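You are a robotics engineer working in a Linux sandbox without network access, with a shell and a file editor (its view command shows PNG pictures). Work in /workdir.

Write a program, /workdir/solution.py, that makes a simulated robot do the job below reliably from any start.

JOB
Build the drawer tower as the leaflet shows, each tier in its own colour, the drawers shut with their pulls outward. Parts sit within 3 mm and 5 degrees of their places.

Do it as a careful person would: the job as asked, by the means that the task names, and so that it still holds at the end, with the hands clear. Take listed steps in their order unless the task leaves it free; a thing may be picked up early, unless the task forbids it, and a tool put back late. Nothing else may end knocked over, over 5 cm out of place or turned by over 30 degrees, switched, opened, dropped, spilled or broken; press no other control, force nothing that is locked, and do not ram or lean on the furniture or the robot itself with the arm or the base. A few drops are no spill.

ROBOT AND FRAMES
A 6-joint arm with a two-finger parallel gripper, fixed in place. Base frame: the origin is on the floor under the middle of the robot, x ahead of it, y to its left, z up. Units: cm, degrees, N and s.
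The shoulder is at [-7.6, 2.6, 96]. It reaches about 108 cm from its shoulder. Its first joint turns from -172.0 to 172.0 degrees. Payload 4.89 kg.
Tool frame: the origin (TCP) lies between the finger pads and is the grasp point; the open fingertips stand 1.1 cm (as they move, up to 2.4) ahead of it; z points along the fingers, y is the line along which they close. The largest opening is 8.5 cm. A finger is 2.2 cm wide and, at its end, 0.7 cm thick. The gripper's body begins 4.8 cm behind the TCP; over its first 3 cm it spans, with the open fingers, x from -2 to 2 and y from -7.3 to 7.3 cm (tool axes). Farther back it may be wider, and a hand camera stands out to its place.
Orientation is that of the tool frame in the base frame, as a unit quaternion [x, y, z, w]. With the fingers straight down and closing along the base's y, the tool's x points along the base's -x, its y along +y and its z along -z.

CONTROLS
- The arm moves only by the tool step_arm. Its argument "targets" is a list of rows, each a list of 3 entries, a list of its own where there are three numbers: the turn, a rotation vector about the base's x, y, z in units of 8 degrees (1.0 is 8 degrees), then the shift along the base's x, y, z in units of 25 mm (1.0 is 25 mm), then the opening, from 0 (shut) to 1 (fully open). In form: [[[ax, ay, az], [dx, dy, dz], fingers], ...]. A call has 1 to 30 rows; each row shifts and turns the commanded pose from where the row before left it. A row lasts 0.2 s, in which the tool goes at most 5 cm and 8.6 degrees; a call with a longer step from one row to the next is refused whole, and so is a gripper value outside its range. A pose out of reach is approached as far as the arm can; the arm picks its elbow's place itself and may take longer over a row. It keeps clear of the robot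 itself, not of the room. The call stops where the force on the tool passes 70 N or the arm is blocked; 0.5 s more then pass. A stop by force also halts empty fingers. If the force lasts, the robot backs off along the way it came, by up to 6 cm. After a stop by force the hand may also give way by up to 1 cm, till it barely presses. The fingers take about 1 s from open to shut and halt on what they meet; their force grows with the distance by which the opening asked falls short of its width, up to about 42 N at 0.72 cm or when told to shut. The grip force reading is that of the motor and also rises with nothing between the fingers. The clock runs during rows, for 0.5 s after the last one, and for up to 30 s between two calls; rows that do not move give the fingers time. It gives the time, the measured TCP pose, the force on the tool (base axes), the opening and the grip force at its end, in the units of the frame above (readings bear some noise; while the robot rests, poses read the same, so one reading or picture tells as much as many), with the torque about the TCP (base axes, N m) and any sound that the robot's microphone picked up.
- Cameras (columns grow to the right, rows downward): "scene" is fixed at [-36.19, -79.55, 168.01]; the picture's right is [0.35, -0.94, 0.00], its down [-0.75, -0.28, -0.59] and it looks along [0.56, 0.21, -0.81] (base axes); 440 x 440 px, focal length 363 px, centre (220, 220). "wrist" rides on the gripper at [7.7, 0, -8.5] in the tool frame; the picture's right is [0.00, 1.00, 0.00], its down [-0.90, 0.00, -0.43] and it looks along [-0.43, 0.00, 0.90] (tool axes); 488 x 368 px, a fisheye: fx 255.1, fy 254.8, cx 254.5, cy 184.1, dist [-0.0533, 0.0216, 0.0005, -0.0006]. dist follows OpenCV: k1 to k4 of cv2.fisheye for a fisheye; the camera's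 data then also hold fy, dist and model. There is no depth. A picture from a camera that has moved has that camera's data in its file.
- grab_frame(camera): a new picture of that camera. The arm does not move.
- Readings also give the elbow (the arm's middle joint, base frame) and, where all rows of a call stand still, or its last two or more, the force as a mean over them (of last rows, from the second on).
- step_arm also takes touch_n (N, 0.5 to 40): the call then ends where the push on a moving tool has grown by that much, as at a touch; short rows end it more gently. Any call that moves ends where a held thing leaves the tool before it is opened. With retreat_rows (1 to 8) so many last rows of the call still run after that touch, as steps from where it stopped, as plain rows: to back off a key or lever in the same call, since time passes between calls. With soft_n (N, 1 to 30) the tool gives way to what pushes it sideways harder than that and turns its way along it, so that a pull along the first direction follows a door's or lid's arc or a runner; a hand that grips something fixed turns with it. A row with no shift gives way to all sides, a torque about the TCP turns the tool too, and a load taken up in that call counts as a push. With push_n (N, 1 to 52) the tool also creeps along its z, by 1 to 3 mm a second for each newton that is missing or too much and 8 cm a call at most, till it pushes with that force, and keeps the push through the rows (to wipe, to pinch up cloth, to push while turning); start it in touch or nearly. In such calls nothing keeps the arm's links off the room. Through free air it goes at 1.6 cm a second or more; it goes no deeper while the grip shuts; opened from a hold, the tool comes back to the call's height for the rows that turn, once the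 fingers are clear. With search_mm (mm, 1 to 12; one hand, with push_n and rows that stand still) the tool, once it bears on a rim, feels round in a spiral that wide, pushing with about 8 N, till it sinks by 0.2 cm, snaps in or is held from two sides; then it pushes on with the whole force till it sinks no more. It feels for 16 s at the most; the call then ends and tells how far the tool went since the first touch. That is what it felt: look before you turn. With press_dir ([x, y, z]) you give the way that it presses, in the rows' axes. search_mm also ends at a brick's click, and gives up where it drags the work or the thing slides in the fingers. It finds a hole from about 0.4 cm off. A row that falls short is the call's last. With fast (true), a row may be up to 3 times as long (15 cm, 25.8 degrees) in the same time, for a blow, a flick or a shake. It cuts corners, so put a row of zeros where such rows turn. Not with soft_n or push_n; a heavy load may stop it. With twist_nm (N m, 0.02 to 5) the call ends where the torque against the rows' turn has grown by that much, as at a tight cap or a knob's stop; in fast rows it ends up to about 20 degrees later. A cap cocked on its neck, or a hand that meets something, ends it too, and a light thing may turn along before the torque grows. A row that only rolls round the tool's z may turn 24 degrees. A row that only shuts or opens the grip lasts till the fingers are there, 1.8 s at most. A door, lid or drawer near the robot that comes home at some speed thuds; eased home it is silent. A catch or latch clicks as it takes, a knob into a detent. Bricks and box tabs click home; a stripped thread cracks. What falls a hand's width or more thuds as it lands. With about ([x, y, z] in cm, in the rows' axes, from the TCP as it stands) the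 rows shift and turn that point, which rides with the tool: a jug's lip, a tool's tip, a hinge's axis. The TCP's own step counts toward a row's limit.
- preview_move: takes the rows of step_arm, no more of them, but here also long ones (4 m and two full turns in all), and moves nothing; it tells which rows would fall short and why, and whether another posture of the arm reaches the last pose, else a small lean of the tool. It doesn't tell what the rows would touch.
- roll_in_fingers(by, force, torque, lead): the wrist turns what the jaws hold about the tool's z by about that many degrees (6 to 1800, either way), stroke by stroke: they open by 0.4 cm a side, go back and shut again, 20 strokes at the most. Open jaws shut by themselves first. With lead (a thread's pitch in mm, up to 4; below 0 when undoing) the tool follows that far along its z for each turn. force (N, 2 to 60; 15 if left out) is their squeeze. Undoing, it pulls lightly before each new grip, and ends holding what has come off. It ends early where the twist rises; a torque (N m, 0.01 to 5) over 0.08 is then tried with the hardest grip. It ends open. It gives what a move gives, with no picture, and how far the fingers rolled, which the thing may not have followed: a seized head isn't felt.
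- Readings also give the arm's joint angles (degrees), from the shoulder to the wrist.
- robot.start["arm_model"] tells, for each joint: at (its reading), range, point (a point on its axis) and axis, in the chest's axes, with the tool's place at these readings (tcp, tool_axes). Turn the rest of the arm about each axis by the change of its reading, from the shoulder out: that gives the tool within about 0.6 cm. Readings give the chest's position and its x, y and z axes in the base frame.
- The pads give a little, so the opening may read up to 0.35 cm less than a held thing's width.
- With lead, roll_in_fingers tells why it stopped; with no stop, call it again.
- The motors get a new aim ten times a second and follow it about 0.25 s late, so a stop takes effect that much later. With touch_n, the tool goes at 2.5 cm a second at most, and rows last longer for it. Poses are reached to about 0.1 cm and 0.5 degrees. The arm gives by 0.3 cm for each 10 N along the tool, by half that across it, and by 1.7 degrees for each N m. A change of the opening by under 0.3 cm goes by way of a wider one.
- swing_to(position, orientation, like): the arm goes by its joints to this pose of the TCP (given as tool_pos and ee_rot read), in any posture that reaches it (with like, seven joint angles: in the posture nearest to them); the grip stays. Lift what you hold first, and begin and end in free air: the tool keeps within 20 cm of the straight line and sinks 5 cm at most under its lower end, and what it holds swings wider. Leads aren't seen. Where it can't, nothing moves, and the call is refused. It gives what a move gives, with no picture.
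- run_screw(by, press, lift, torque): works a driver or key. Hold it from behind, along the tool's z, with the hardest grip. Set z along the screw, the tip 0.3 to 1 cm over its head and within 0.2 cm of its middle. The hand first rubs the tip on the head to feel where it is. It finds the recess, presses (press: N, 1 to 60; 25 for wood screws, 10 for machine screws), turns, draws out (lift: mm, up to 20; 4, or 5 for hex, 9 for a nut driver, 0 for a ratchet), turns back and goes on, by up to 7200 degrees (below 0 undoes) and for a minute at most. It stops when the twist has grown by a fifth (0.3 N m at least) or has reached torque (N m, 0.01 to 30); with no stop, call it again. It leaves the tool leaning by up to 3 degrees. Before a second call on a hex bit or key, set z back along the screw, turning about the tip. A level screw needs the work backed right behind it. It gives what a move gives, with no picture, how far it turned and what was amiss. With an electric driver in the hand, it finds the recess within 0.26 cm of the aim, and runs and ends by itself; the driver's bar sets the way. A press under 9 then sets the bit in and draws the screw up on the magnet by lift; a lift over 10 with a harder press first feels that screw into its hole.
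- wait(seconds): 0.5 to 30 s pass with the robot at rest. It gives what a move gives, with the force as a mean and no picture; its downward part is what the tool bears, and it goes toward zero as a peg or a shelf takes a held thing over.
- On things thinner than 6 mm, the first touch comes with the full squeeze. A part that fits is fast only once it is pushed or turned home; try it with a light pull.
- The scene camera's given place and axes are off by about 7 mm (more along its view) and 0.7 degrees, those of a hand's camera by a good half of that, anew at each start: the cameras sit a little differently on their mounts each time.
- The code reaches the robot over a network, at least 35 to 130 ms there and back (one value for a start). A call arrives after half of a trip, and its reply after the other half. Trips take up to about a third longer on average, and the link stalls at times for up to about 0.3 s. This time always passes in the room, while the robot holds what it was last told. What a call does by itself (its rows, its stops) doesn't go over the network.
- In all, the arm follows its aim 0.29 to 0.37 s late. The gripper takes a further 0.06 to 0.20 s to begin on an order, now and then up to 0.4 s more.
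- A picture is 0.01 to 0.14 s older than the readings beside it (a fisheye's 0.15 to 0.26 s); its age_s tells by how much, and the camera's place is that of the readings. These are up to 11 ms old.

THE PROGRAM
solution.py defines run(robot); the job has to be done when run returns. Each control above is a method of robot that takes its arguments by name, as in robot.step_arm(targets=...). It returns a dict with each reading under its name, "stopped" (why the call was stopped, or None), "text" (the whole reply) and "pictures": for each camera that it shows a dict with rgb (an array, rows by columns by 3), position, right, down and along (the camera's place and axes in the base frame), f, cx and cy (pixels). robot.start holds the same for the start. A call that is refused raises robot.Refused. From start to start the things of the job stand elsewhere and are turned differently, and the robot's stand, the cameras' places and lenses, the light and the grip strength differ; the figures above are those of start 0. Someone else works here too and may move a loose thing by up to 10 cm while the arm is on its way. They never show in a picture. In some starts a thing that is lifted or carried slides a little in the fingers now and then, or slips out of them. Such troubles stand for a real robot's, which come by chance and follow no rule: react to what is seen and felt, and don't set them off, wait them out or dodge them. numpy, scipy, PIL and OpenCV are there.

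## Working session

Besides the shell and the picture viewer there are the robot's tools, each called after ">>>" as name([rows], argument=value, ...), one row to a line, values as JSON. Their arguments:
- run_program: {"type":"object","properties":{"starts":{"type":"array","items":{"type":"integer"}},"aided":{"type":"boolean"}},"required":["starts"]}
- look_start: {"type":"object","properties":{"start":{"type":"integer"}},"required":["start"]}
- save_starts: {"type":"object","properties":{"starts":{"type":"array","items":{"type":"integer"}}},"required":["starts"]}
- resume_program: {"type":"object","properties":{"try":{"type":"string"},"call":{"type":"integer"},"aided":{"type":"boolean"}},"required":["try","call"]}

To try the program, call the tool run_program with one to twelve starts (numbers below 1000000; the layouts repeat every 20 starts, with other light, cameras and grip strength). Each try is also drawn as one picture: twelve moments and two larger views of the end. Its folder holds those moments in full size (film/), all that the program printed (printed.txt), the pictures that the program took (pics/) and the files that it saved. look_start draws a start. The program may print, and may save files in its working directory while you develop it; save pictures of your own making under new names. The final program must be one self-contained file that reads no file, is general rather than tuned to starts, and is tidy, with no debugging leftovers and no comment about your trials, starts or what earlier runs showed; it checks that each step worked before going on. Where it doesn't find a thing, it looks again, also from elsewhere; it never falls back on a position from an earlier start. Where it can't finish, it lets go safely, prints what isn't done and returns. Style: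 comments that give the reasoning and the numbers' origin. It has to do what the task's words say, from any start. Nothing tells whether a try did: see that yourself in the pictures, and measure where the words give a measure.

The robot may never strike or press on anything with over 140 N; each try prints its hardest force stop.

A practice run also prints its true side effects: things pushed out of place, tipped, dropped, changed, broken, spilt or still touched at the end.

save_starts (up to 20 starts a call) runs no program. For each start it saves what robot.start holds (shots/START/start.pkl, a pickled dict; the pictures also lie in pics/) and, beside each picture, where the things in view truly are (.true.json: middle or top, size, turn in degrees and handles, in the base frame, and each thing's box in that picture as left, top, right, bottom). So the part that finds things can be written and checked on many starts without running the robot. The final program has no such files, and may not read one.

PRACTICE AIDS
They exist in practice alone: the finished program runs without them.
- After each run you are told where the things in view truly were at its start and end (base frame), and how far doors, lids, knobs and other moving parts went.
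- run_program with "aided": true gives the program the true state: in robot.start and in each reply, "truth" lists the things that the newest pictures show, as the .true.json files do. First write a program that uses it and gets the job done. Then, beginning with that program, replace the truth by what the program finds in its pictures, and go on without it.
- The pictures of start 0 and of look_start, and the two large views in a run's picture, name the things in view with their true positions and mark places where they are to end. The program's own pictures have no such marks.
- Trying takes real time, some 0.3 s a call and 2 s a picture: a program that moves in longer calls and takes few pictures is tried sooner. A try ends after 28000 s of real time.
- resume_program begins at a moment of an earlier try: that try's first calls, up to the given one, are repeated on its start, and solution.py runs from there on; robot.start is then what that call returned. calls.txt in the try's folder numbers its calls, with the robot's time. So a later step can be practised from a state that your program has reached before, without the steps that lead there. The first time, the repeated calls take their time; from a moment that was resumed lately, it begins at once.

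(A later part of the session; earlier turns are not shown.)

```bash
cd /workdir && cat src/80_builder.py | sed -n 1,420p
```

```text
# ---------------------------------------------------------------------------
# Handling the parts.
# ---------------------------------------------------------------------------

class Builder(Planner):
    def pick(self, part, grip):
        arm = self.arm
        # A part that has been found at the same place again and again is there, even if it shows poorly from close by.
        expected, enough = part.pose, max(0.42, BORNE_OUT - 0.06 * len(self.failed))
        self.failed.append(grip)
        arm.set_fingers(max(grip.open, PEEP))
        self.go(self.hover_over(part, grip))
        seen = self.refit(part, [self.look()], enough)
        if not seen and not part.upright:       # it may lie in another way than it seemed to, so it has to be found anew
            self.loose.remove(part)
        if not seen or abs(between(expected, part.pose)[5]) > 10:
            raise Trouble(f"the {part} does not stand as it was last seen")
        self.reach_for(part, grip)
        self.close_on(part, grip)
        self.loose.remove(part)
        self.vacated.append(part.at(part.pose))
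        try:
            if not self.edgewise:
                self.measure_held(resting=True, enough=enough - 0.12)
        except Trouble:     # it was moved after the last look, so it is let go where it stands
            self.loose.append(self.release())
            self.rise_from(part)
            raise
        self.failed.clear()
        arm.line(shift(z=LIFT[part.kind]) @ arm.aim, stride=1.0, rest=2)
        log("  lifted", arm.gap, arm.force, arm.reply["time"])
        self.measure_held()

    def reach_for(self, part, grip):
        """From over the part, feel down until it is between the fingers."""
        arm, above, way = self.arm, self.hover_over(part, grip, 1.0), self.way_out(part, grip)
        arm.set_fingers(grip.open)
        arm.line(above, rest=1)
        arm.settle(above, within=0.07)
        if not arm.line(shift(*way * between(arm.pose, part.pose @ grip.taking)[2]) @ arm.aim, stride=0.5, rest=1, touch_n=5):
            arm.line(shift(*way * 5) @ arm.aim)
            raise Trouble(f"the fingers met something on their way down to the {part}")

    def close_on(self, part, grip, tipped=True):
        """The fingers centre the part and square it to themselves; in their own plane it stays as it was."""
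        arm = self.arm
        off = untwist(inverse(arm.pose) @ part.pose @ (grip.taking if tipped else grip.tool))
        arm.set_fingers(0)
        arm.follow([], 2)
        log("  gripped", arm.gap, arm.reply["finger_force"], arm.force, off)
        if abs(arm.gap - grip.width) > min(0.4, grip.width / 2):
            arm.set_fingers(grip.open)
            raise Trouble(f"the fingers did not close on the {part}")
        self.in_hand = self.as_taken = twist(off * (1, 0, 1, 0, 1, 0)) @ inverse(grip.tool)
        self.held, self.grip, arm.holding = part, grip, grip.width

    def release(self):
        arm, part = self.arm, self.held
        part.pose = arm.pose @ self.in_hand
        self.held = None
        arm.set_fingers(self.grip.let_go)
        arm.follow([], 1)
        return part

    def rise_from(self, part):
        """Up out of the part, to where it can be seen between the fingers."""
        arm = self.arm
        rise = between(arm.pose, self.hover_over(part, self.grip))[2] + 1
        arm.line(shift(*self.way_out(part, self.grip) * min(rise, HEADROOM)) @ arm.aim, stride=1.0)
        arm.set_fingers(WIDEST if self.paths.room(arm.pose, WIDEST, self.things()) > 0.8 else arm.opening)
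        arm.follow([], 1)
        return self.look()

    def lower(self, depth, force):
        """Down by up to this much. True if the push has grown by `force` before that."""
        return not self.arm.line(shift(z=-depth) @ self.arm.aim, stride=0.2 if depth < 2.5 else 0.35, touch_n=force)

    def set_down(self, goal):
        """Put the held part on the table or a tray, by feel."""
        self.go(shift(z=3) @ goal @ inverse(self.in_hand))
        with contextlib.suppress(Trouble):      # however it has slid, it can be put down
            self.measure_held()
        self.arm.line(shift(z=TRAY + 0.7) @ goal @ inverse(self.in_hand), stride=0.5, touch_n=4)
        self.lower(TRAY + 1.5, 2.5)
        part = self.release()
        part.pose = levelled(part.at(nudged(goal, between(goal, part.pose) * (1, 1, 1, 0, 0, 1))))
        self.loose.append(part)
        if not self.refit(part, [self.rise_from(part)]):
            raise Trouble(f"the {part} does not stand where it was put")

    # --- From above ---

    def vantages(self, over, parts):
        """A held plate hides what is under it. These poses beside `over` leave most of the parts in view."""
        points = np.vstack([carry(part.pose, part.shape.points[::3]) for part in parts])

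        def worth(tool):
            seen = self.held_view.imagined_from(tool).visible(points, [self.held.at(tool @ self.in_hand)])
            return seen.mean() - length(between(over, tool)) / 100
        return sorted((shift(x, y, 1) @ over for x, y in itertools.product(range(-12, 13, 3), repeat=2)), key=worth)[:-12:-1]

    def goal_in(self, place):
        """Where the held part is to go, as its newest picture shows the tower."""
        goal = self.datum(self.held.kind, place, [self.held_view]) @ place
        if self.held.kind in ("side", "deck", "top"):   # else they end at the back of their play, which adds up over six joints
            goal = shift(*-0.05 * self.tower[:3, 1]) @ goal
        return goal

    def sight(self, place):
        """Bring the held part near its place and measure both in one picture, so that the camera's errors cancel."""
        kind = self.held.kind
        # A side would come within 1 mm of the back wall, so it keeps outboard while it is below its top.
        outboard = shift(0.6 * np.sign(place[0, 3]) if kind == "side" else 0)
        over = shift(z=LEAD_IN[kind] + 1.5) @ self.datum(kind, place) @ outboard @ place @ inverse(self.in_hand)
        hovers = self.vantages(over, self.tier_at(place)[1:]) if kind in ("deck", "top") else []
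        self.go(next((hover for hover in hovers if self.way_to(hover)), over))
        self.measure_held()
        goal = self.goal_in(place)
        if hovers:
            self.arm.line(shift(z=LEAD_IN[kind] + 3) @ goal @ inverse(self.in_hand), stride=2.0, rest=2)
            self.measure_held()
        return goal

    def square_up(self, goal):
        """Stand a side that has slid on its tabs, just beside their slots, and grip it anew."""
        arm, part, beside = self.arm, self.held, goal @ shift(0, 0.7, LEAD_IN["side"])
        arm.line(shift(z=0.7) @ beside @ inverse(self.in_hand), stride=0.3, rest=1, touch_n=3)
        if self.lower(1.8, 2.5):
            standing = untwist(inverse(beside) @ arm.pose @ self.in_hand)
            log("  stood", standing)
            part.pose = beside @ shift(y=standing[1])
            arm.set_fingers(self.grip.width + 0.5)      # so little that it cannot fall over
            arm.line(part.pose @ self.grip.tool, stride=0.3, rest=2, touch_n=4)
            self.close_on(part, self.grip, tipped=False)
        arm.line(shift(z=0.6) @ arm.aim, stride=0.5, rest=2)
        self.measure_held()
        if self.slid:       # a slide that is only imagined would make it seem home when it stands on its tabs
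            self.in_hand = self.as_taken

    def back_off(self, ready):
        """Up from what the held part has met, to see whether that has moved it in the fingers."""
        self.arm.line(shift(z=max(0, between(self.arm.pose, ready)[2]) + 0.7) @ self.arm.aim, stride=0.5, rest=2)
        self.measure_held()

    def feel_in(self, goal):
        """Lower the held part to this pose. If it meets something on the way, raise it again and say False."""
        arm, depth, home = self.arm, LEAD_IN[self.held.kind], goal @ inverse(self.in_hand)
        target = ready = shift(z=depth + 0.3) @ home
        for _ in range(3 * arm.line(ready, stride=0.5, rest=1, touch_n=4)):
            arm.settle(target)
            self.lower(between(home, arm.pose)[2] + 0.8, 4)
            log("  seat", untwist(inverse(goal) @ arm.pose @ self.in_hand), arm.gap)
            if between(home, arm.pose)[2] < min(depth / 2, 1.2):
                return True
            # The joints lag unevenly as they start, so it may have strayed. It now barely presses and can be slid over.
            target = shift(z=between(ready, arm.pose)[2] + 0.03) @ ready
            if length(between(arm.pose, target)[:2]) < 0.06:
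                break
        self.back_off(ready)
        return False

    def ease_in(self, goal):
        """The same for the wide drawer, which has only 1 mm to spare on each side.

        It dips its left edge between the sides and moves over to the left one, which leaves room for the right
        edge. It comes down 7 mm ahead of the back wall, and is slid back just above the floor.
        """
        arm = self.arm
        way = [goal @ shift(x, y, z) @ turn(y=roll) @ inverse(self.in_hand) for x, y, z, roll in (
            (0.13, -0.7, WALL + 0.7, -3), (0.13, -0.7, WALL, -3), (-0.17, -0.7, WALL, -3), (-0.17, -0.7, WALL - 0.7, 0),
            (0, -0.7, WALL - 1.2, 0), (0, -0.7, 0.6, 0), (0, 0, 0.6, 0))]
        for pose in way:
            if not arm.line(pose, stride=0.3, rest=1, touch_n=3):
                log("  seat", untwist(inverse(goal) @ arm.pose @ self.in_hand), arm.gap)
                self.back_off(way[0])
                return False
            arm.settle(pose, 0.07, 0.1)
            log("  eased", untwist(inverse(goal) @ arm.pose @ self.in_hand), arm.force)
        self.lower(1.2, 3)
        log("  seat", untwist(inverse(goal) @ arm.pose @ self.in_hand), arm.gap)
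        return True

    def insert(self, approach, relocate):
        """Put the held part into the pose that `approach` brings it over, and let go. The tabs' chamfers
        catch an error of 1.5 mm, so where it does not go in, places that far around are tried."""
        kind = self.held.kind
        for radius, angles in ((0.15, (90, 270, 0, 180)), (0.2, (45, 225, 135, 315)), (0.32, range(0, 360, 45))):
            goal, view = approach(), self.held_view
            for count, aside in enumerate([(0, 0), (0, 0), *(radius * turn(z=angle)[:2, 0] for angle in angles)]):
                if kind == "side" and (count == 2 or self.slid):
                    self.square_up(goal)
                if kind == "side" and self.held_view is not view:   # the tries may have pushed the light tower aside
                    goal = relocate()
                if (self.ease_in if kind == "wide drawer" else self.feel_in)(goal @ shift(*aside)):
                    part = self.release()
                    part.pose = goal
                    return part
        raise Trouble(f"the {self.held} does not go in")

    def seat(self, place):
        part = self.insert(lambda: self.sight(place), lambda: self.goal_in(place))
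        part.place = place
        self.built.append(part)
        view = self.rise_from(part)
        if part.kind == "divider":      # seen edge-on, it would look the same if it stood up at one end
            self.arm.line(shift(*-2 * place[0, 3] * self.tower[:3, 0]) @ self.arm.aim, rest=2)
            view = self.look()
        self.check_built(part, [view])

    def lay_down(self, goal):
        def approach():
            self.go(shift(z=LEAD_IN[self.held.kind] + 1.5) @ goal @ inverse(self.in_hand))
            self.measure_held()
            return goal

        if not in_rack(self.held.at(goal)):
            return self.set_down(goal)
        self.loose.append(self.insert(approach, lambda: goal))
        self.rise_from(self.loose[-1])

    # --- From the front ---

    def thread(self, goal, outward, out):
        """Push the held drawer on till it stands `out` or catches on the tower's front; returns how far it stands out.

        Its back passes the sides' front edges at 9.45 cm and the start of the deck's middle rib at 8.9 cm.
        Between these it is eased outward, away from the rib, as it can no longer catch on the side.
        """
        arm, way = self.arm, goal[:3, 1]

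        def push(by, stride):
            arm.line(shift(*way * by) @ arm.aim, stride, rest=1, touch_n=2.5)
            log("  slid", untwist(inverse(goal) @ arm.pose @ self.in_hand), arm.force, bool(arm.stopped))
            return -untwist(inverse(goal) @ arm.pose @ self.in_hand)[1]

        left = push(1.1, 0.15)
        for _ in range(4):
            if 8.55 < left < 9.35:
                arm.line(shift(*outward * 0.11 - way * max(0, 9.2 - left)) @ arm.aim, stride=0.15, rest=1)
                left = push(max(left, 9.2) - 8.3, 0.15)
        for _ in range(3):
            if BALANCED < left < 8.55:
                left = push(left - out, 0.4)
        return left

    def slide_in(self, place):
        """Put the held drawer most of the way into its opening, let go, and push it shut."""
        arm = self.arm
        goal = self.tower @ place
        out = self.left_out(self.grip, goal, self.things()) or 3.8
        way, outward = goal[:3, 1], goal[:3, 0] * np.sign(place[0, 3])
        farther, before = (goal @ shift(0, -distance, 0.25) @ inverse(self.in_hand) for distance in (13, 11))
        self.go(farther if self.way_to(farther) else before)
        # It has about 1 mm to spare on each side, and 2 mm above and below when it is 0.24 cm up.
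        for inward, up in ((0.05, 0.27), (0.17, 0.38), (0.05, 0.45), (0.1, 0.12), (-0.08, 0.3), (0.28, 0.3), (0.1, 0.6)):
            self.measure_held()
            ready = shift(*outward * -inward) @ goal @ shift(0, -10.3, up) @ inverse(self.in_hand)
            arm.line(ready, stride=0.5, rest=1)
            arm.settle(ready, upright=0.06)
            left = self.thread(goal, outward, out)
            if left < BALANCED:
                break
            arm.line(shift(*way * (left - 11)) @ arm.aim, stride=0.5, rest=2)
        else:
            raise Trouble(f"the {self.held} catches on the tower")
        arm.line(shift(z=-0.15) @ arm.aim)
        part = self.release()
        part.pose, part.place = goal @ shift(y=-left), place
        self.built.append(part)
        arm.line(shift(*way * -4.5) @ arm.aim, stride=1.0)
        self.shut(part)
        self.check_built(part, self.face_tower(place[2, 3] + 2))

    def shut(self, drawer):
        """Push on the drawer's pull with the shut fingers until it is home."""
        arm, goal, way = self.arm, self.tower @ drawer.place, self.tower[:3, 1]
        out = -untwist(inverse(goal) @ drawer.pose)[1]
        # The front edge of the fingertips passes 0.4 cm under the pull, which ends 5.97 cm from the middle.
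        home = goal @ shift(0, -5.97 + 0.1, 1.88) @ pointing(90, 20) @ shift(1.1, 0, -tip_ahead(0))
        before = shift(*way * -(out + 1.2)) @ home
        if length(between(arm.pose, before)[:3]) > 7:
            farther = shift(*way * -3) @ before     # out of reach before a tower that stands near the robot
            self.go(farther if self.way_to(farther) else before)
        arm.set_fingers(0)
        arm.line(before, stride=1.5, rest=1)
        arm.line(shift(*way * -0.6) @ home, stride=0.4, rest=1, touch_n=3)
        for _ in range(3):
            arm.line(shift(*way * (between(arm.pose, home)[:3] @ way)) @ arm.aim, stride=0.1, rest=1, touch_n=2)
            short = between(arm.pose, home)[:3] @ way
            log("  pushed", (arm.stopped or "")[:30], round(short, 2), arm.force)
            if short < 0.08:
                break
        drawer.pose = goal @ shift(y=-max(0, short))
        arm.line(shift(*way * -3) @ arm.aim, stride=1.0)

    # --- Checking ---

    def measure_error(self, part, views):
        """How far a built part is off its place (shift and turn), or None if it is not seen there.

        Edges of like colour are faint and easily mistaken, so its own place counts unless another is clearly better.
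        """
        goal, others = self.datum(part.kind, part.place, views) @ part.place, self.things(part)
        placed, astray = part.at(goal), part.at(part.pose)
        fit([placed], views, others, goal, (0.1, 0.15, 0.05, 0.2, 0.2, 0.6), reaches=(3, 2, 2))
        fit([astray], views, others, part.pose, (0.3, 0.3, 0.1, 1, 1, 2), (0.3, 0.6, 0, 0, 0, 1.5))
        trial = max(placed, astray, key=lambda trial: support([trial], views, others) + 0.08 * (trial is placed))
        error, score = untwist(inverse(goal) @ trial.pose), support([trial], views, others)
        log("  check", views[0].id, part, round(score, 2), error, "" if trial is placed else "ASTRAY %.2f" % support([placed], views, others))
        if score > 0.45 and "drawer" in part.kind:
            part.pose = goal @ twist(error * (1, 1, 0, 0, 0, 1))
        return error if score > 0.45 else None

    def check_built(self, part, views):
        """A part that none of three looks shows in its place counts as loose again."""
        # Drawers may still stand out. A divider's ends show poorly, but the drawer's walls hold them.
        limits = (0.3, 5 if "drawer" in part.kind else 1 if part.kind == "divider" else 0.3, 0.3, 4, 4, 4)
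        for aside in (None, 25, -25):
            if aside:
                views = self.face_tower(part.place[2, 3] + 2, aside) + views[-1:] * (aside > 0)
            error = self.measure_error(part, views)
            if error is not None and (np.abs(error) < limits).all():
                return
        self.built.remove(part)
        if error is not None:
            part.pose = self.datum(part.kind, part.place) @ part.place @ twist(error)
            self.loose.append(part)
        raise Trouble(f"the {part} is not in its place")

    def leans(self, side, views):
        """Has this built side tipped outward? The back wall keeps it from tipping inward."""
        sign, others = np.sign(side.place[0, 3]), self.things(side)
        hinge = self.tower @ shift(*side.place[:3, 3]) @ shift(sign * side.shape.high[0])
        scores = []
        for lean, span in ((0, 0), (13, 3), (19, 3)):
            trial = side.at(hinge @ turn(y=sign * lean) @ inverse(hinge) @ side.pose)
            fit([trial], views, others, hinge, (0.06, 0.1, 0.05, 1e-3, 0.5 + span, 0.4), (0, 0, 0, 0, span, 0), (3, 2, 2))
            scores.append(support([trial], views, others))
        log("  side", views[0].id, side, np.round(scores, 2), "LEANS" * bool(max(scores) > scores[0] + 0.15))
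        return max(scores) > scores[0] + 0.15

    def straighten(self, side):
        """Push the side's upper edge with the shut fingers till it is 1 mm from upright; it leans out by 1.5 cm at most."""
        arm, sign = self.arm, np.sign(side.place[0, 3])
        spot = self.tower @ shift(*side.place[:3, 3]) @ shift(sign * (side.shape.high[0] + 0.1 + 1.1), 0, 3.8 + tip_ahead(0))
        outward, up = shift(*sign * 1.9 * self.tower[:3, 0]), np.array([0, 0, 4])
        homes = [spot @ pointing(heading) for heading in (0, 180)]
        home = next((home for home in homes if self.free_line(outward @ home, up, 0, self.things())), None)
        if home is None:
            raise Trouble(f"the {side} leans and cannot be reached")
        arm.set_fingers(0)
        self.go(shift(*up) @ outward @ home)
        if arm.line(outward @ home, stride=0.5, touch_n=4):
            arm.line(home, stride=0.2, rest=1, touch_n=3)
        log("  straightened", arm.stopped, arm.force, between(home, arm.pose))
        arm.line(shift(*up) @ outward @ home, stride=1.0)

    def check_sides(self, place):
        """Before a plate is fetched for this place: a side that was tipped by over 10 degrees stays so, and would miss its slots."""
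        below = place @ shift(z=-WALL)
        for last in (False, False, True):
            views = self.face_tower(below[2, 3] + 2)
            self.datum("side", below, views)
            tipped = [side for side in self.tier_at(below) if side.kind == "side" and self.leans(side, views)]
            if not tipped:
                return
            if last:
                raise Trouble(f"the {tipped[0]} does not stand upright")
            for side in tipped:
                self.straighten(side)

    def inspect(self):
        """Work on the tower may have jarred a drawer, so see that all are shut."""
        for tier in range(3):
            drawers = [part for part in self.built if "drawer" in part.kind and abs(part.place[2, 3] - floor_of(tier)) < 1]
            for attempt in range(4):
                views = self.face_tower(floor_of(tier) + 2, (0, 25, -25, 0)[attempt])
                errors = [self.measure_error(part, views) for part in drawers]
                # Drawers are pushed to 1 mm, and within 3 mm they count as shut.
                ajar = [part for part, error in zip(drawers, errors) if error is None or error[1] < -0.2]
                if not ajar:
                    break
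                for part in ajar:
                    self.shut(part)
            else:
                raise Trouble(f"the {ajar[0]} is not seen to be shut")

    def measure_lean(self, base, top):
        """How far the top is shifted and turned against the base, both measured in one picture."""
        views = self.face_tower(floor_of(1) + 2)
        self.datum("deck", shift(z=floor_of(1)), views)
        seen = [part.at(part.pose) for part in (base, top)]
        for trial, part in zip(seen, (base, top)):
            fit([trial], views, self.things(part), trial.pose, (0.3, 0.3, 1e-3, 1e-3, 1e-3, 1), (0.35, 0.35, 0, 0, 0, 0), (3, 2, 2))
        log("  lean", views[0].id, untwist(inverse(seen[0].pose) @ seen[1].pose))
        return untwist(inverse(seen[0].pose) @ seen[1].pose) * (1, 1, 0, 0, 0, 1)

    def true_up(self):
        """Pushing the drawers in takes up the play of the six joints, mostly backward, by up to 3 mm in all.
        So the fingers take the top by its rim and draw it over the base again."""
        arm = self.arm
        base, top = (next(part for part in self.built if part.kind == kind) for kind in ("base", "top"))
        for limit in (0.1, 0.18, None):
            # The tiers in between lag behind the top, so that is to end half a millimetre ahead.
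            lean = self.measure_lean(base, top) + (0, 0.05, 0, 0, 0, 0)
            grip = next((grip for grip in grips_for("top") if abs(grip.tool[1, 1]) > 0.9 and self.can_take(top, grip, self.things(top))), None)
            final = limit is None or grip is None
            if np.hypot(lean[0], abs(lean[1]) + SIDE_X * np.radians(abs(lean[5]))) < (0.3 if final else limit):
                return
            if final:
                raise Trouble("the tower's top does not stand right over its base")
            self.go(self.hover_over(top, grip))
            self.datum("cup", top.place @ shift(z=PLATE), [self.look()])
            most = np.array([0.2, 0.33, 0, 0, 0, 1])
            goal = top.pose @ twist(-lean.clip(-most, most))
            self.reach_for(top.at(goal), grip)
            along, _, down = untwist(inverse(top.pose @ grip.tool) @ arm.pose)[:3]
            arm.set_fingers(0)
            arm.follow([], 2)
            arm.settle(goal @ grip.tool @ shift(along, 0, down), within=0.04)
```

```bash
cd /workdir && cat src/80_builder.py | sed -n 420,620p
```

```text
            arm.settle(goal @ grip.tool @ shift(along, 0, down), within=0.04)
            log("  trued", arm.gap, arm.force, between(goal @ grip.tool @ shift(along, 0, down), arm.pose))
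            arm.set_fingers(grip.open)
            arm.follow([], 1)
            arm.line(shift(z=5) @ arm.aim, stride=1.0)

    # --- The steps ---

    def site_base(self, base):
        for site in self.tower_sites(base):
            plan = self.plan([base], site, self.can_lower)
            if plan:
                self.pick(*plan[:2])
                self.set_down(site)
                self.loose.remove(base)
                base.place = STEPS[0][2]
                self.built.append(base)
                return
        drawers = sorted((part for part in self.loose if part.kind == "small drawer"),
                         key=lambda part: length(part.middle[:2] - self.workplace))
        if not any(self.restage([drawer]) for drawer in drawers):
            raise Trouble("there is no free place for the base")

    def restage(self, parts, goal=None):
        """Stand one of the parts in the open: out of the way, or turned so that one grip serves from there
        to the goal. False if there is no way to."""
        for spot in self.resting_places(parts[0]):
            if goal is None or self.plan([parts[0].at(spot)], goal, self.can_build, but=parts[:1]):
                plan = self.plan(parts, spot, self.can_lower)
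                if plan:
                    self.pick(*plan[:2])
                    self.lay_down(plan[2])
                    return True
        return False

    def drag(self, side):
        """Draw a side that lies flat into the open. False if there is no need or no way to."""
        arm, plan = self.arm, self.plan_drag(side)
        log("drag", side, side.middle, plan and between(side.pose, plan[1][-1]))
        if plan is None:
            return False
        press, way = plan
        arm.set_fingers(press.width)
        self.go(shift(z=2) @ side.pose @ press.tool)
        if self.lower(3, 3):
            log("  pressed", between(side.pose @ press.tool, arm.pose), arm.force)
            height = shift(z=between(side.pose @ press.tool, arm.pose)[2])
            poses = [height @ blend(a, b, third / 3) @ press.tool for a, b in zip(way, way[1:]) for third in (1, 2, 3)]
            arm.follow(poses, push_n=5, press_dir=[0, 0, -1])       # the pads hold better than the table does
            log("  dragged", between(way[-1] @ press.tool, arm.pose), arm.force, arm.stopped)
        self.loose.remove(side)     # it may have come off what propped it up, so it has to be found anew
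        arm.aim = arm.pose
        arm.line(shift(z=3) @ arm.aim, stride=1.0)
        self.look_around(arm.pose[:3, 3])
        return True

    def add(self, kind, colour, place):
        parts = [part for part in self.loose if (part.kind, part.colour) == (kind, colour)]
        if not parts:
            raise Trouble(f"no {colour} {kind} was found")
        if kind == "base":
            return self.site_base(parts[0])
        goal = self.datum(kind, place) @ place
        lying = [part for part in parts if not part.upright and not part.on_end]    # these are stood up first
        if any(part.flat and self.drag(part) or self.restage([part], goal) or self.restage([part]) for part in lying):
            return
        if kind in PLATES:
            self.check_sides(place)
        if kind == "small drawer":      # with the drawer right before it, the hand hides the tower
            self.datum(kind, place, self.face_tower(place[2, 3] + 2))
        plan = self.plan([part for part in parts if part not in lying], goal, self.can_build)
        # A grip that has failed twice is only tried again if there is no other way.
        if (plan is None or self.failed.count(plan[1]) >= 2) and self.restage(parts, goal):
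            return
        if plan is None:        # it may have been mistaken, so it has to be found anew
            self.loose.remove(parts[0])
            self.look_around(parts[0].middle)
            raise Trouble(f"the {parts[0]} cannot be reached")
        part, grip, way = plan
        log("plan", part, round(grip.cost, 1), self.kinematics.joints(part.pose @ grip.taking), self.kinematics.joints(way @ grip.tool))
        self.pick(part, grip)
        (self.slide_in if kind == "small drawer" else self.seat)(place @ inverse(goal) @ way)

    def next_step(self):
        if len(self.built) < len(STEPS):    # the last part may have dropped into its place
            self.add(*STEPS[len(self.built)])

    # --- When something has gone wrong ---

    def put_aside(self):
        """Put the held part back into its rack, or down in the open, so that it can be taken anew."""
        for spot in self.resting_places(self.held):
            if in_rack(self.held.at(spot)) or all(length(between(spot, tried)[:2]) > 6 for tried in self.barred):
                way = self.way_round(self.held, self.grip, spot, self.can_lower, self.things())
                if way is not None:
                    self.barred.append(spot)
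                    self.lay_down(way)
                    return self.barred.clear()
        raise Trouble(f"there is nowhere to put the {self.held}")

    def search_tower(self, kind, colour, place, views):
        """The part that comes next is missing. It may have dropped into its place or onto it, or lie on the plate."""
        others = self.things()
        tries = [Part(kind, colour, shift(z=z) @ self.datum(kind, place) @ place) for z in (0, LEAD_IN[kind])]
        for part in tries:
            fit([part], views, others, part.pose, (1, 1, 0.05, 1, 1, 5), (1.3, 1.3, 0, 0, 0, 8))
        part = max(tries, key=lambda part: evidence(part, views, others))
        log("  on tower", views[0].id, part, round(judge(part, views, others), 2), untwist(inverse(self.tower @ place) @ part.pose))
        if judge(part, views, others) > 0.75 and part is tries[0]:
            part.place = place
            self.built.append(part)
            self.check_built(part, views)
        elif judge(part, views, others) > 0.75:
            self.loose.append(part)
        elif kind == "side":
            guesses = likely_places(kind, colour, Chart(views, self.tower[:3, 3], 12, 0.3), TUMBLED[kind][1], place[2, 3])
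            self.loose += confirm(kind, colour, 1, [guesses], views, others, fallen=True)

    def recover(self):
        """Empty the hand and find out anew how things stand."""
        arm, spot = self.arm, self.arm.pose[:3, 3]
        if self.held and not arm.holding:
            self.held = None
            arm.set_fingers(self.grip.let_go)
        if self.paths.room(arm.pose, arm.gap, self.things(), self.load(), arm.joints) < 1:
            with contextlib.suppress(Trouble):      # as far as the arm reaches
                arm.line(shift(z=4) @ arm.pose, stride=0.5, touch_n=8)
        if self.held:
            self.put_aside()
        self.look_around(spot)      # first, as a dropped part may hide some of the tower
        if len(self.built) == 1:    # someone may have moved the bare base
            base = self.built[0]
            if not self.refit(base, self.look_at(base.middle, 26, [0, 30, -30]), enough=0.5):
                self.vacated.append(self.built.pop())
                self.look_around(base.middle)
        if self.built:
            kind, colour, place = STEPS[min(len(self.built), len(STEPS) - 1)]
            views = self.face_tower(place[2, 3], 25) + self.face_tower(place[2, 3], -25)
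            try:
                self.measure_built(self.tier_at(place), self.built, views)
            finally:
                if kind in LEAD_IN and (kind, colour) in self.lacking():
                    self.search_tower(kind, colour, place, views)
        self.search()

    def persist(self, action, mend=lambda: None):
        """Carry out the action; after trouble, mend things and try again."""
        for attempt in range(TRIES):
            try:
                if attempt:
                    mend()
                return action()
            except (Trouble, self.robot.Refused) as trouble:
                print(f"Trouble: {trouble}.")
                log("TROUBLE", trouble, "call", self.robot.n, self.arm.reply["time"])
                note(self, "t%02d%d.st" % (len(self.built), attempt))
        raise Trouble(f"{TRIES} tries in a row failed")

    def build(self):
        if not self.surveyed:
            self.persist(self.take_stock)
        for _ in range(3 * len(STEPS)):     # a part may have to be stood aside first
            if len(self.built) == len(STEPS):
                note(self, "s18.st")
                try:
                    return self.persist(self.inspect)
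                finally:
                    self.persist(self.true_up)
            log("STEP", len(self.built), STEPS[len(self.built)][:2], self.arm.reply["time"], "call", self.robot.n)
            note(self, "s%02d.st" % len(self.built))
            self.persist(self.next_step, self.recover)
        raise Trouble("the work does not get on")

    def withdraw(self):
        """Lay down what is still held, in the open if the arm gets there, and take the hand away."""
        arm = self.arm
        if arm.holding:
            with contextlib.suppress(Trouble, StopIteration):
                aside = next(self.resting_places(self.held)) - arm.pose @ self.in_hand
                self.go(shift(*aside[:2, 3], 3) @ arm.pose)
        if arm.holding:
            self.lower(arm.pose[2, 3] - TABLE, 3)
            self.release()
            arm.line(shift(z=8) @ arm.aim, stride=1.0)
        self.held = None
        if self.leaflet:
            self.go(shift(*self.kinematics.spot(48, self.ahead, 108)) @ pointing(self.ahead))


TRIES = 7
```

```bash
cd /workdir && cat src/70_surveyor.py
```

```text
# ---------------------------------------------------------------------------
# Getting about and keeping track of the parts.
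# ---------------------------------------------------------------------------

class Surveyor:
    def __init__(self, robot):
        self.robot, self.arm = robot, Arm(robot)
        self.kinematics, self.paths = self.arm.kinematics, Paths(self.arm.kinematics)
        self.leaflet, self.loose, self.built = None, [], []
        self.held = self.grip = self.held_view = None
        self.in_hand = self.as_taken = None     # the held part's pose in the tool frame, now and at first
        self.usual = 1.0        # how well its edges showed when it was taken
        self.slid = False       # the held part has moved in the fingers
        self.vacated = []       # where parts stood before
        self.failed = []        # the grips that have come to nothing in the present step
        self.barred = []        # where the held part could not be put down
        self.survey, self.surveyed, self.sweeps = [], [], 0

    def things(self, *but):
        return [part for part in [self.leaflet, *self.loose, *self.built] if part is not None and part not in but]

    @property
    def tower(self):
        return self.built[0].pose @ shift(z=-FEET)

    @property
    def ahead(self):
        """The bearing of the leaflet; the kit is laid out to both sides of it."""
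        return self.kinematics.polar(self.leaflet.middle)[1]

    def load(self):
        return None if self.held is None else carry_balls(self.in_hand, self.held.shape.balls)

    def way_to(self, goal):
        return self.paths.route(self.arm.pose, self.arm.joints, goal, self.arm.gap, self.things(), self.load())

    def go(self, goal, legs=None):
        arm = self.arm
        legs = legs or self.way_to(goal)
        if legs is None:
            raise Trouble("there is no clear way for the arm")
        if length(between(arm.aim, arm.pose)[:3]) > 0.6:
            arm.aim = arm.pose
        # Down among the parts, one may stand where it is not known, so the last stretch is felt for.
        guarded = len(legs) > 1 and self.paths.lowest(goal, arm.gap, self.load()) < self.paths.CRUISE
        arm.along(legs[:-1] if guarded else legs, rest=0 if guarded else 2)
        if guarded and not arm.line(goal, 0.5, rest=1, touch_n=8):
            arm.line(legs[-2][-1], stride=1.0)
            raise Trouble("the hand met something on its way")

    def look(self):
        if self.held is not None:
            self.held.pose = self.arm.pose @ self.in_hand
        return self.arm.look()

    def look_at(self, spot, distance, turns, lean=0):
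        """A picture of the spot, from the first of these headings (from straight out) that can be had."""
        bearing = self.kinematics.polar(spot)[1]
        for more, heading in itertools.product((0, 15, -15, 30, -30, 45), turns):
            # The picture is clear of the fingers round a ray that is 11 degrees off the tool's z.
            camera = shift(*spot) @ pointing(bearing + heading, lean + more) @ turn(y=-11) @ shift(z=-distance)
            goal = camera @ turn(y=11) @ shift(-7.7, 0, 8.5)
            if self.paths.room(goal, self.arm.gap if self.held else WIDEST, self.things(), self.load()) > 1.5:
                legs = self.way_to(goal)
                if legs:
                    self.go(goal, legs)
                    if not self.held and self.arm.opening < WIDEST:
                        self.arm.set_fingers(WIDEST)
                    return [self.look()]
        return []

    def face_tower(self, height, aside=0):
        """A picture of the tower's front at this height."""
        spot = carry(self.tower, [0, -3, height])
        heading = wrap(yaw_of(self.tower) + 90 - self.kinematics.polar(spot)[1])
        # Between the robot and a near tower there may only be room to look from the side.
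        views = (self.look_at(spot, 26, (heading + aside) * np.array([1, 0.5, 0]), 30)
                 or self.look_at(spot, 30, heading + np.array([25, -25, 50, -50]) * (np.sign(aside) or 1), 30))
        if not views:
            raise Trouble("the tower's front cannot be looked at")
        return views

    # --- Finding ---

    def sweep(self):
        """Pictures along two arcs round the hub, each time from other places."""
        views, stagger = [], (0, 7, -5)[self.sweeps % 3]
        self.sweeps += 1
        for radius, height, lean, bearings in ((52, 103, 0, (30, 8, -14, -36)), (74, 97, 12, (-36, -14, 8, 30))):
            for bearing in np.add(bearings, self.ahead + stagger):
                # The first joint may not get that far, and the tower may stand in the way.
                for up, less in itertools.product((0, 6), (0, 4, 8, 12)):
                    goal = shift(*self.kinematics.spot(radius, bearing + less, height + up)) @ pointing(bearing, lean)
                    legs = self.way_to(goal) if self.paths.room(goal, WIDEST, self.things(), self.load()) > 2 else None
                    if legs:
                        self.go(goal, legs)
                        views.append(self.look())
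                        break
        if len(views) < 3:
            raise Trouble("the table cannot be looked over")
        return views

    def chart(self, views, spots, margin, cell):
        """The leaflet and the tower have the kit's colours too, so they are left out."""
        return Chart(views, spots, margin, cell, [self.leaflet, *(part for part in self.built if part.kind in PLATES)])

    def whole_chart(self, views, cell):
        return self.chart(views, [self.kinematics.spot(r, self.ahead + b, 0) for r in (35, 110) for b in range(-55, 50, 5)], 2, cell)

    def missing(self, kind, colour, count):
        return count - sum((part.kind, part.colour) == (kind, colour) for part in [*self.things(), self.held] if part)

    def lacking(self):
        return [(kind, colour) for kind, colour, count in KIT if self.missing(kind, colour, count)]

    def rack_slots(self, kind):
        """The slots in which such parts stand or stood, and the next ones."""
        known = [part.pose for part in self.loose + self.vacated if part.kind == kind and in_rack(part)]
        slots = []
        for step, pose in itertools.product((0, 1, -1, 2, -2), known):
            slot = pose @ shift(step * RACKED[kind])
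            if all(length((slot - other)[:3, 3]) > 1.5 for other in slots):
                slots.append(slot)
        return slots

    def find_missing(self, chart, kit=KIT):
        for kind, colour, count in kit:
            while self.missing(kind, colour, count):
                # Racked parts hide each other and look like a tray's rim, so the first one found gives the rack.
                slots = kind in RACKED and self.rack_slots(kind)
                fallen = bool(self.surveyed)    # once the work has begun, a missing part may have been dropped
                choices = [slots or likely_places(kind, colour, chart, UPRIGHT),
                           *(likely_places(kind, colour, chart, attitude) for attitude in TUMBLED.get(kind, []) * fallen)]
                found = confirm(kind, colour, 1 if kind in RACKED else self.missing(kind, colour, count),
                                choices, chart.views, self.things(), fallen)
                self.loose += found
                if not found or kind not in RACKED:
                    break

    def calibrate_camera(self, views):
        """Seeing the same parts from all sides shows how the camera really sits on the hand."""
        target = min(self.loose, key=lambda part: abs(self.kinematics.polar(part.middle)[0] - 60))
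        close = [view for distance, heading, lean in ((22, 0, 15), (27, -110, 0), (20, -60, -10), (20, 60, -10), (27, 110, 0))
                 for view in self.look_at(target.middle, distance, [heading, 0.7 * heading], lean)]
        for _ in range(3):
            for view in close:
                align(view, self.loose)
            calibrate(self.loose, views + close, (4, 3, 2), 2)
        # The camera's height shows least well. But each part lies on the table or a tray, which ties it down.
        rises = np.linspace(-0.5, 0.5, 101)
        heights = np.array([underside(part) - TABLE for part in self.loose]) + rises[:, None]
        misfit = np.minimum(np.abs(heights), np.abs(heights - TRAY)).clip(0, 0.15).sum(1)
        rise = rises[(misfit + 0.2 * np.abs(rises)).argmin()]
        self.arm.mount[:3, 3] += rise * views[0].given[2, :3]
        for part in self.loose:
            part.pose = settled(part, nearest_views(part, views + close, 5), self.things(part)).pose
        calibrate(self.loose, views + close, (4, 3, 2, 2), 1e-3)
        # With the camera well placed, these views score 0.8 and more.
        if len(close) < 3 or min(support(self.loose, [view], []) for view in close) < 0.7:
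            raise Trouble("the hand camera's pictures do not agree with each other")
        self.arm.agree_with_camera(views + close)
        log("mount", untwist(self.arm.mount), rise, self.arm.offset)
        return close

    def review(self, views):
        """Forget the loose parts that these fresh views should show but do not; returns them."""
        gone = []
        for part in self.loose:
            showing = [view for view in views if shown(part, view, self.things(part)) > 0.6
                       and length(part.middle - view.camera[:3, 3]) < 40]
            if showing and not self.refit(part, nearest_views(part, showing, 2)):
                gone.append(part)
        self.loose = [part for part in self.loose if part not in gone]
        self.vacated += gone
        return gone

    def look_around(self, spot):
        """Take stock anew near this spot; a part may have been moved by up to 10 cm."""
        spot = np.r_[spot[:2], TABLE + 2]
        views = [view for turns in ([-50, -25], [0], [50, 25]) for view in self.look_at(spot, 31, turns)]
        self.review(views)
        self.find_missing(self.chart(views, spot, 22, 0.3))
        log("around", spot, len(views), "lacking", self.lacking())
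        return views

    def search(self):
        """Look for the missing parts: along the racks from near by, then over the whole table."""
        for kind in RACKED:
            slots = self.rack_slots(kind)
            if slots and any(lacked == kind for lacked, _ in self.lacking()):
                self.look_around(max((slot[:3, 3] for slot in slots[:6]), key=self.kinematics.polar))
        if self.lacking():
            views = self.sweep()
            self.review(views)
            self.find_missing(self.whole_chart(views, 0.35))
        log("search: lacking", self.lacking())

    def find_leaflet(self):
        """If the arm hides the leaflet from the scene camera, it turns aside."""
        hub, begin = shift(*self.kinematics.hub), self.arm.pose
        for angle in (0, 30, -15):
            if angle:
                self.arm.line(hub @ turn(z=angle) @ inverse(hub) @ begin, rest=2)
            self.leaflet = find_leaflet([self.arm.overview()], self.kinematics.hub)
            if self.leaflet:
                return
        raise Trouble("the leaflet was not found")

    def measure_leaflet(self, views):
        """The scene camera places it to about 3 cm. That is too coarse, as a part may be put right beside it."""
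        sheet = Part("sheet", "white", self.leaflet.pose)
        foot = shift(*sheet.pose[:3, 3]) @ turn(z=yaw_of(sheet.pose))
        fit([sheet], views, self.loose, foot, (3, 3, 1e-3, 1e-3, 1e-3, 4), (4, 4, 0, 0, 0, 4))
        log("leaflet", round(support([sheet], views, self.loose), 2), untwist(inverse(foot) @ sheet.pose @ turn(x=30)))
        if support([sheet], views, self.loose) > 0.75:
            self.leaflet = Part("leaflet", "white", sheet.pose)

    def take_stock(self):
        if self.leaflet is None:
            self.find_leaflet()
        if not self.sweeps:
            self.arm.unfold(self.ahead + 20)
        views, self.loose = self.sweep(), []
        for _ in range(2):      # the first parts found already show most of the camera's error
            if set(self.lacking()) & {entry[:2] for entry in KIT[:5]}:
                self.find_missing(self.whole_chart(views, 0.5), KIT[:5])
                calibrate(self.loose, views, (6, 5, 4, 3, 2), 2)
        if len(self.loose) < 3:
            raise Trouble("too few of the large parts were found to check the camera by")
        close = self.calibrate_camera(views)
        self.measure_leaflet(views + close)
        for part in self.review(close):
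            close += self.look_around(part.middle)
        self.survey = views + close
        self.find_missing(self.whole_chart(self.survey, 0.35))
        self.search()
        if self.lacking() and self.sweeps < 4:      # one part may have been taken for another, so begin anew once
            raise Trouble("no {1} {0} was found".format(*self.lacking()[0]))
        self.surveyed = [part.at(part.pose) for part in self.things()]

    # --- Measuring ---

    def refit(self, part, views, enough=BORNE_OUT):
        """Measure a resting part anew. False if it is no longer there."""
        others = self.things(part)
        trial = settled(part, views, others)
        if part.on_end:     # it is mostly seen edge-on, so its place was known best when it was put down
            trial = max(part, trial, key=lambda one: support([one], views, others) + 0.15 * (one is part))
            trial = part.at(trial.pose)
        trial.facing = part.facing
        face_about(trial, views, others)
        score = judge(trial, views, others)
        log("  refit", views[-1].id, part, round(score, 2), round(trial.facing, 1), between(part.pose, trial.pose))
        if score > enough:
            part.pose, part.facing = trial.pose, trial.facing
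        return score > enough

    @property
    def edgewise(self):
        """The camera looks along a side or divider that is held by its faces."""
        return self.held.kind in RACKED and self.grip.width < 1

    def measure_held(self, resting=False, enough=0.3):
        """Take a picture and see how the part lies in the fingers; returns the picture."""
        view, part, tool, others = self.look(), self.held, self.arm.pose, self.things()
        pads = tool @ shift(z=tip_ahead(self.grip.width) - 1)
        if self.edgewise:
            part.pose = tool @ self.as_taken
            self.slid = track_edgewise(part, view, grip_frame(part, pads))
        elif resting:       # not lifted yet, so it is still level
            fit([part], [view], others, grip_frame(part, pads), (0.15, 0.1, 0.05, 0.3, 0.15, 0.5), (0.3, 0.15, 0, 0, 0, 0), (3, 2, 2))
            log("  taken", view.id, part, round(support([part], [view], others), 2), untwist(inverse(self.in_hand) @ inverse(tool) @ part.pose))
        else:
            track_held(part, view, others, grip_frame(part, pads), self.usual)
        score = support([part], [view], others)
        if score < enough:
            raise Trouble(f"the {part} is not seen in the fingers")
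        self.in_hand, self.held_view, self.usual = inverse(tool) @ part.pose, view, score if resting else self.usual
        return view

    def measure_built(self, parts, riders, views):
        """Fit built parts as one; the riders, which include them, are moved along."""
        held = [self.held] if self.held else []
        move(riders, np.eye(4), untwist(nudge_of(riders, views, self.things(*riders) + held)))
        others = self.things(*parts) + held
        trials = steady_fit(parts, views, others)
        score = support(trials, views, others)
        log("  track", views[0].id, parts[0], round(score, 2), untwist(inverse(parts[0].pose) @ trials[0].pose)[[0, 1, 5]])
        if score < 0.45:
            raise Trouble(f"the {parts[0]} is not seen where it was built")
        move(riders, np.eye(4), untwist(trials[0].pose @ inverse(parts[0].pose)))

    def tier_at(self, place):
        """The plates and sides round this place. Only they count, as each joint has a little play."""
        floor = self.tower[2, 3] + FEET + (place[2, 3] - 0.5) // TIER * TIER
        return [part for part in self.built
                if part.kind in (*PLATES, "side") and -0.3 < part.pose[2, 3] - floor < TIER + 0.3]

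    def datum(self, kind, place, views=None):
        """The tower's frame as the parts show it on which this one is seated."""
        if views:
            self.measure_built(self.tier_at(place), self.built, views)
        if kind != "divider":
            return self.tower
        inside = [part for part in self.built if part.kind in ("wide drawer", "divider")]
        if views:
            self.measure_built(inside, inside, views)
        return inside[0].pose @ inverse(WIDE_PLACE)
```

```bash
cd /workdir && grep -n -i "divider" runs/065_start1184/log.txt | head -50; cat dev/strip.py; cat dev/head.txt
```

```text
75:STEP 4 ('divider', 'yellow') 256.3 call 135
76:plan yellow divider 0.0 [-64.35  46.97  74.72 121.69  90.    25.77] [-44.33  26.36 111.16 137.52  90.   -11.93]
77:  refit 32 yellow divider 0.77 0.0 [-0.02  0.74  0.   -0.    0.    1.75]
80:  edgewise 33 yellow divider 3 2.5 [ 0.9  -0.15  0.41] MOVED [-0.01 -0.32  0.16]
81:  edgewise 34 yellow divider 3 1.5 [ 0.82 -0.05 -0.54] MOVED [-0.02 -0.04 -0.05]
87:  edgewise 35 yellow divider 3 1.4 [ 0.8 -0.1  0. ] MOVED [-0.04  0.02 -0.03]
89:  edgewise 36 yellow divider 3 1.7 [-0.03  0.3  -0.27] MOVED [-0.01  0.01 -0.04]
91:  edgewise 37 yellow divider 3 1.6 [0.   0.6  0.14] MOVED [-0.03 -0.01  0.01]
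94:  edgewise 38 yellow divider 3 1.6 [-0.03  0.35  0.  ] MOVED [-0.03 -0.01 -0.01]
97:  edgewise 39 yellow divider 3 1.9 [-0.05  0.35  0.  ] MOVED [-0.02 -0.01 -0.  ]
99:  edgewise 40 yellow divider 3 2.1 [-0.03  0.35  0.  ] MOVED [-0.02 -0.01  0.01]
100:  edgewise 41 yellow divider 3 1.5 [-0.03  0.35 -0.54] MOVED [-0.02 -0.01 -0.02]
104:  edgewise 42 yellow divider 3 1.6 [-0.03  0.35  0.  ] MOVED [-0.03 -0.01  0.02]
106:  edgewise 43 yellow divider 3 1.6 [-0.03  0.25 -0.27] MOVED [-0.03 -0.01 -0.02]
109:  edgewise 44 yellow divider 3 1.6 [-0.03  0.35 -0.54] MOVED [-0.06 -0.02 -0.03]
111:  edgewise 45 yellow divider 3 1.8 [ 0.    0.35 -0.54] MOVED [-0.03 -0.01  0.02]
113:  edgewise 46 yellow divider 3 1.3 [ 0.62 -0.2  -0.68] MOVED [-0.02 -0.01  0.03]
114:  edgewise 47 yellow divider 3 2.1 [0.  0.3 0. ] MOVED [-0.04  0.05 -0.02]
115:  edgewise 48 yellow divider 3 1.6 [0.  0.3 0. ] MOVED [-0.02 -0.01 -0.01]
120:  edgewise 49 yellow divider 3 1.6 [0.   0.35 0.  ] MOVED [-0.04 -0.01 -0.02]
123:  edgewise 50 yellow divider 3 1.6 [-0.07  0.05 -0.54]  [ 0.    0.   -0.01]
124:  edgewise 51 yellow divider 3 1.7 [0.   0.55 0.27] MOVED [-0.04 -0.02 -0.05]
126:  edgewise 52 yellow divider 3 1.7 [0.03 0.35 0.  ] MOVED [-0.02 -0.01 -0.  ]
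129:  edgewise 53 yellow divider 3 1.5 [0.03 0.8  0.68] MOVED [-0.03 -0.01 -0.04]
132:  edgewise 54 yellow divider 3 1.6 [ 0.    0.3  -0.27] MOVED [-0.04 -0.02 -0.08]
134:  edgewise 55 yellow divider 3 2.0 [0.   0.35 0.  ] MOVED [-0.   -0.    0.04]
138:  edgewise 56 yellow divider 3 2.0 [-0.03  0.3  -0.41] MOVED [-0.03 -0.01 -0.03]
140:  edgewise 57 yellow divider 3 1.8 [0.  0.7 0. ] MOVED [-0.01 -0.01  0.01]
142:  edgewise 58 yellow divider 3 2.1 [0.   0.35 0.  ] MOVED [-0.02 -0.01 -0.02]
143:TROUBLE the yellow divider does not go in call 337 493.4
144:  edgewise 59 yellow divider 3 2.6 [ 0.9 -0.2  0. ] MOVED [-0.03  0.08 -0.02]
146:  edgewise 60 yellow divider 3 2.6 [ 0.85 -0.2   0.  ] MOVED [-0.03  0.01  0.02]
148:  edgewise 61 yellow divider 3 2.9 [ 0.85 -0.2   0.14] MOVED [-0.03  0.05 -0.04]
150:  edgewise 62 yellow divider 3 2.7 [ 0.9 -0.2  0. ] MOVED [-0.03 -0.06  0.09]
152:  edgewise 63 yellow divider 3 3.4 [ 0.9  -0.15  0.  ] MOVED [-0.04 -0.07  0.08]
154:  edgewise 64 yellow divider 3 3.3 [ 0.9 -0.2  0. ] MOVED [-0.07 -0.09 -0.5 ]
157:  edgewise 65 yellow divider 3 3.3 [ 0.9 -0.2  0. ] MOVED [-0.03 -0.06  0.15]
158:  edgewise 66 yellow divider 3 3.0 [ 0.9  -0.15  0.  ] MOVED [-0.03 -0.02 -0.01]
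160:  edgewise 67 yellow divider 3 2.6 [ 0.9  -0.15  0.  ] MOVED [-0.02  0.05  0.02]
162:  edgewise 68 yellow divider 3 3.4 [ 0.9  -0.15  0.27] MOVED [ 0.   -0.06  0.13]
164:  edgewise 69 yellow divider 3 2.7 [ 0.9  -0.1  -0.54] MOVED [-0.04  0.1  -0.1 ]
166:  edgewise 70 yellow divider 3 2.9 [ 0.9  -0.15  0.14] MOVED [-0.01 -0.06  0.13]
168:  edgewise 71 yellow divider 3 2.4 [ 0.9  -0.2   0.54] MOVED [-0.   -0.08  0.09]
171:  edgewise 72 yellow divider 3 3.5 [ 0.9  -0.2   0.27] MOVED [-0.02  0.09 -0.08]
172:  edgewise 73 yellow divider 3 2.7 [ 0.9  -0.15  0.14] MOVED [-0.02 -0.09  0.09]
175:  edgewise 74 yellow divider 3 3.1 [ 0.9  -0.2   0.54] MOVED [-0.04  0.05 -0.05]
177:  edgewise 75 yellow divider 3 2.6 [ 0.9  -0.2   0.27] MOVED [-0.03  0.03  0.01]
179:  edgewise 76 yellow divider 3 1.9 [ 0.03  0.4  -0.27] MOVED [-0.05 -0.04 -0.04]
181:  edgewise 77 yellow divider 3 2.4 [-0.05  0.3   0.14] MOVED [-0.14  0.29 -0.23]
184:  edgewise 78 yellow divider 3 2.7 [ 0.9  -0.2   0.27] MOVED [-0.05  0.24 -0.22]
# final build: src without the development lines
import glob,re
HEAD=open('/workdir/dev/head.txt').read()
out=[]
for f in sorted(glob.glob('/workdir/src/*.py')):
    if '05_log' in f: continue
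    for l in open(f).read().split('\n'):
        if re.match(r'\s*(log|note)\(',l) or l.endswith('# log'): continue
        out.append(l)
    while out[-1]=='': out.pop()
    out+=['','']
s=HEAD+'\n'.join(out).rstrip()+'\n'
assert not re.search(r'\b(log|note)\(|\.id\b|robot\.n\b',s)
open('/workdir/solution.py','w').write(s); compile(s,'s','exec'); print(s.count('\n'),'lines')
"""Builds the drawer tower as the leaflet shows it.

The scene camera finds the leaflet, which tells where the kit is laid out. The hand camera then looks the table
over, and box models of the parts are fitted to the edges in its pictures. For each of the leaflet's steps a grip
is chosen that serves both to take the part and to put it in. The part is measured again in the fingers, together
with the tower, lowered or slid in by feel, and checked with a further picture. After any trouble the hand is
emptied, the parts are looked for anew and the step is tried again.

Lengths are in cm and angles in degrees. A pose is a 4 x 4 matrix in the base frame unless said otherwise.
"""
```

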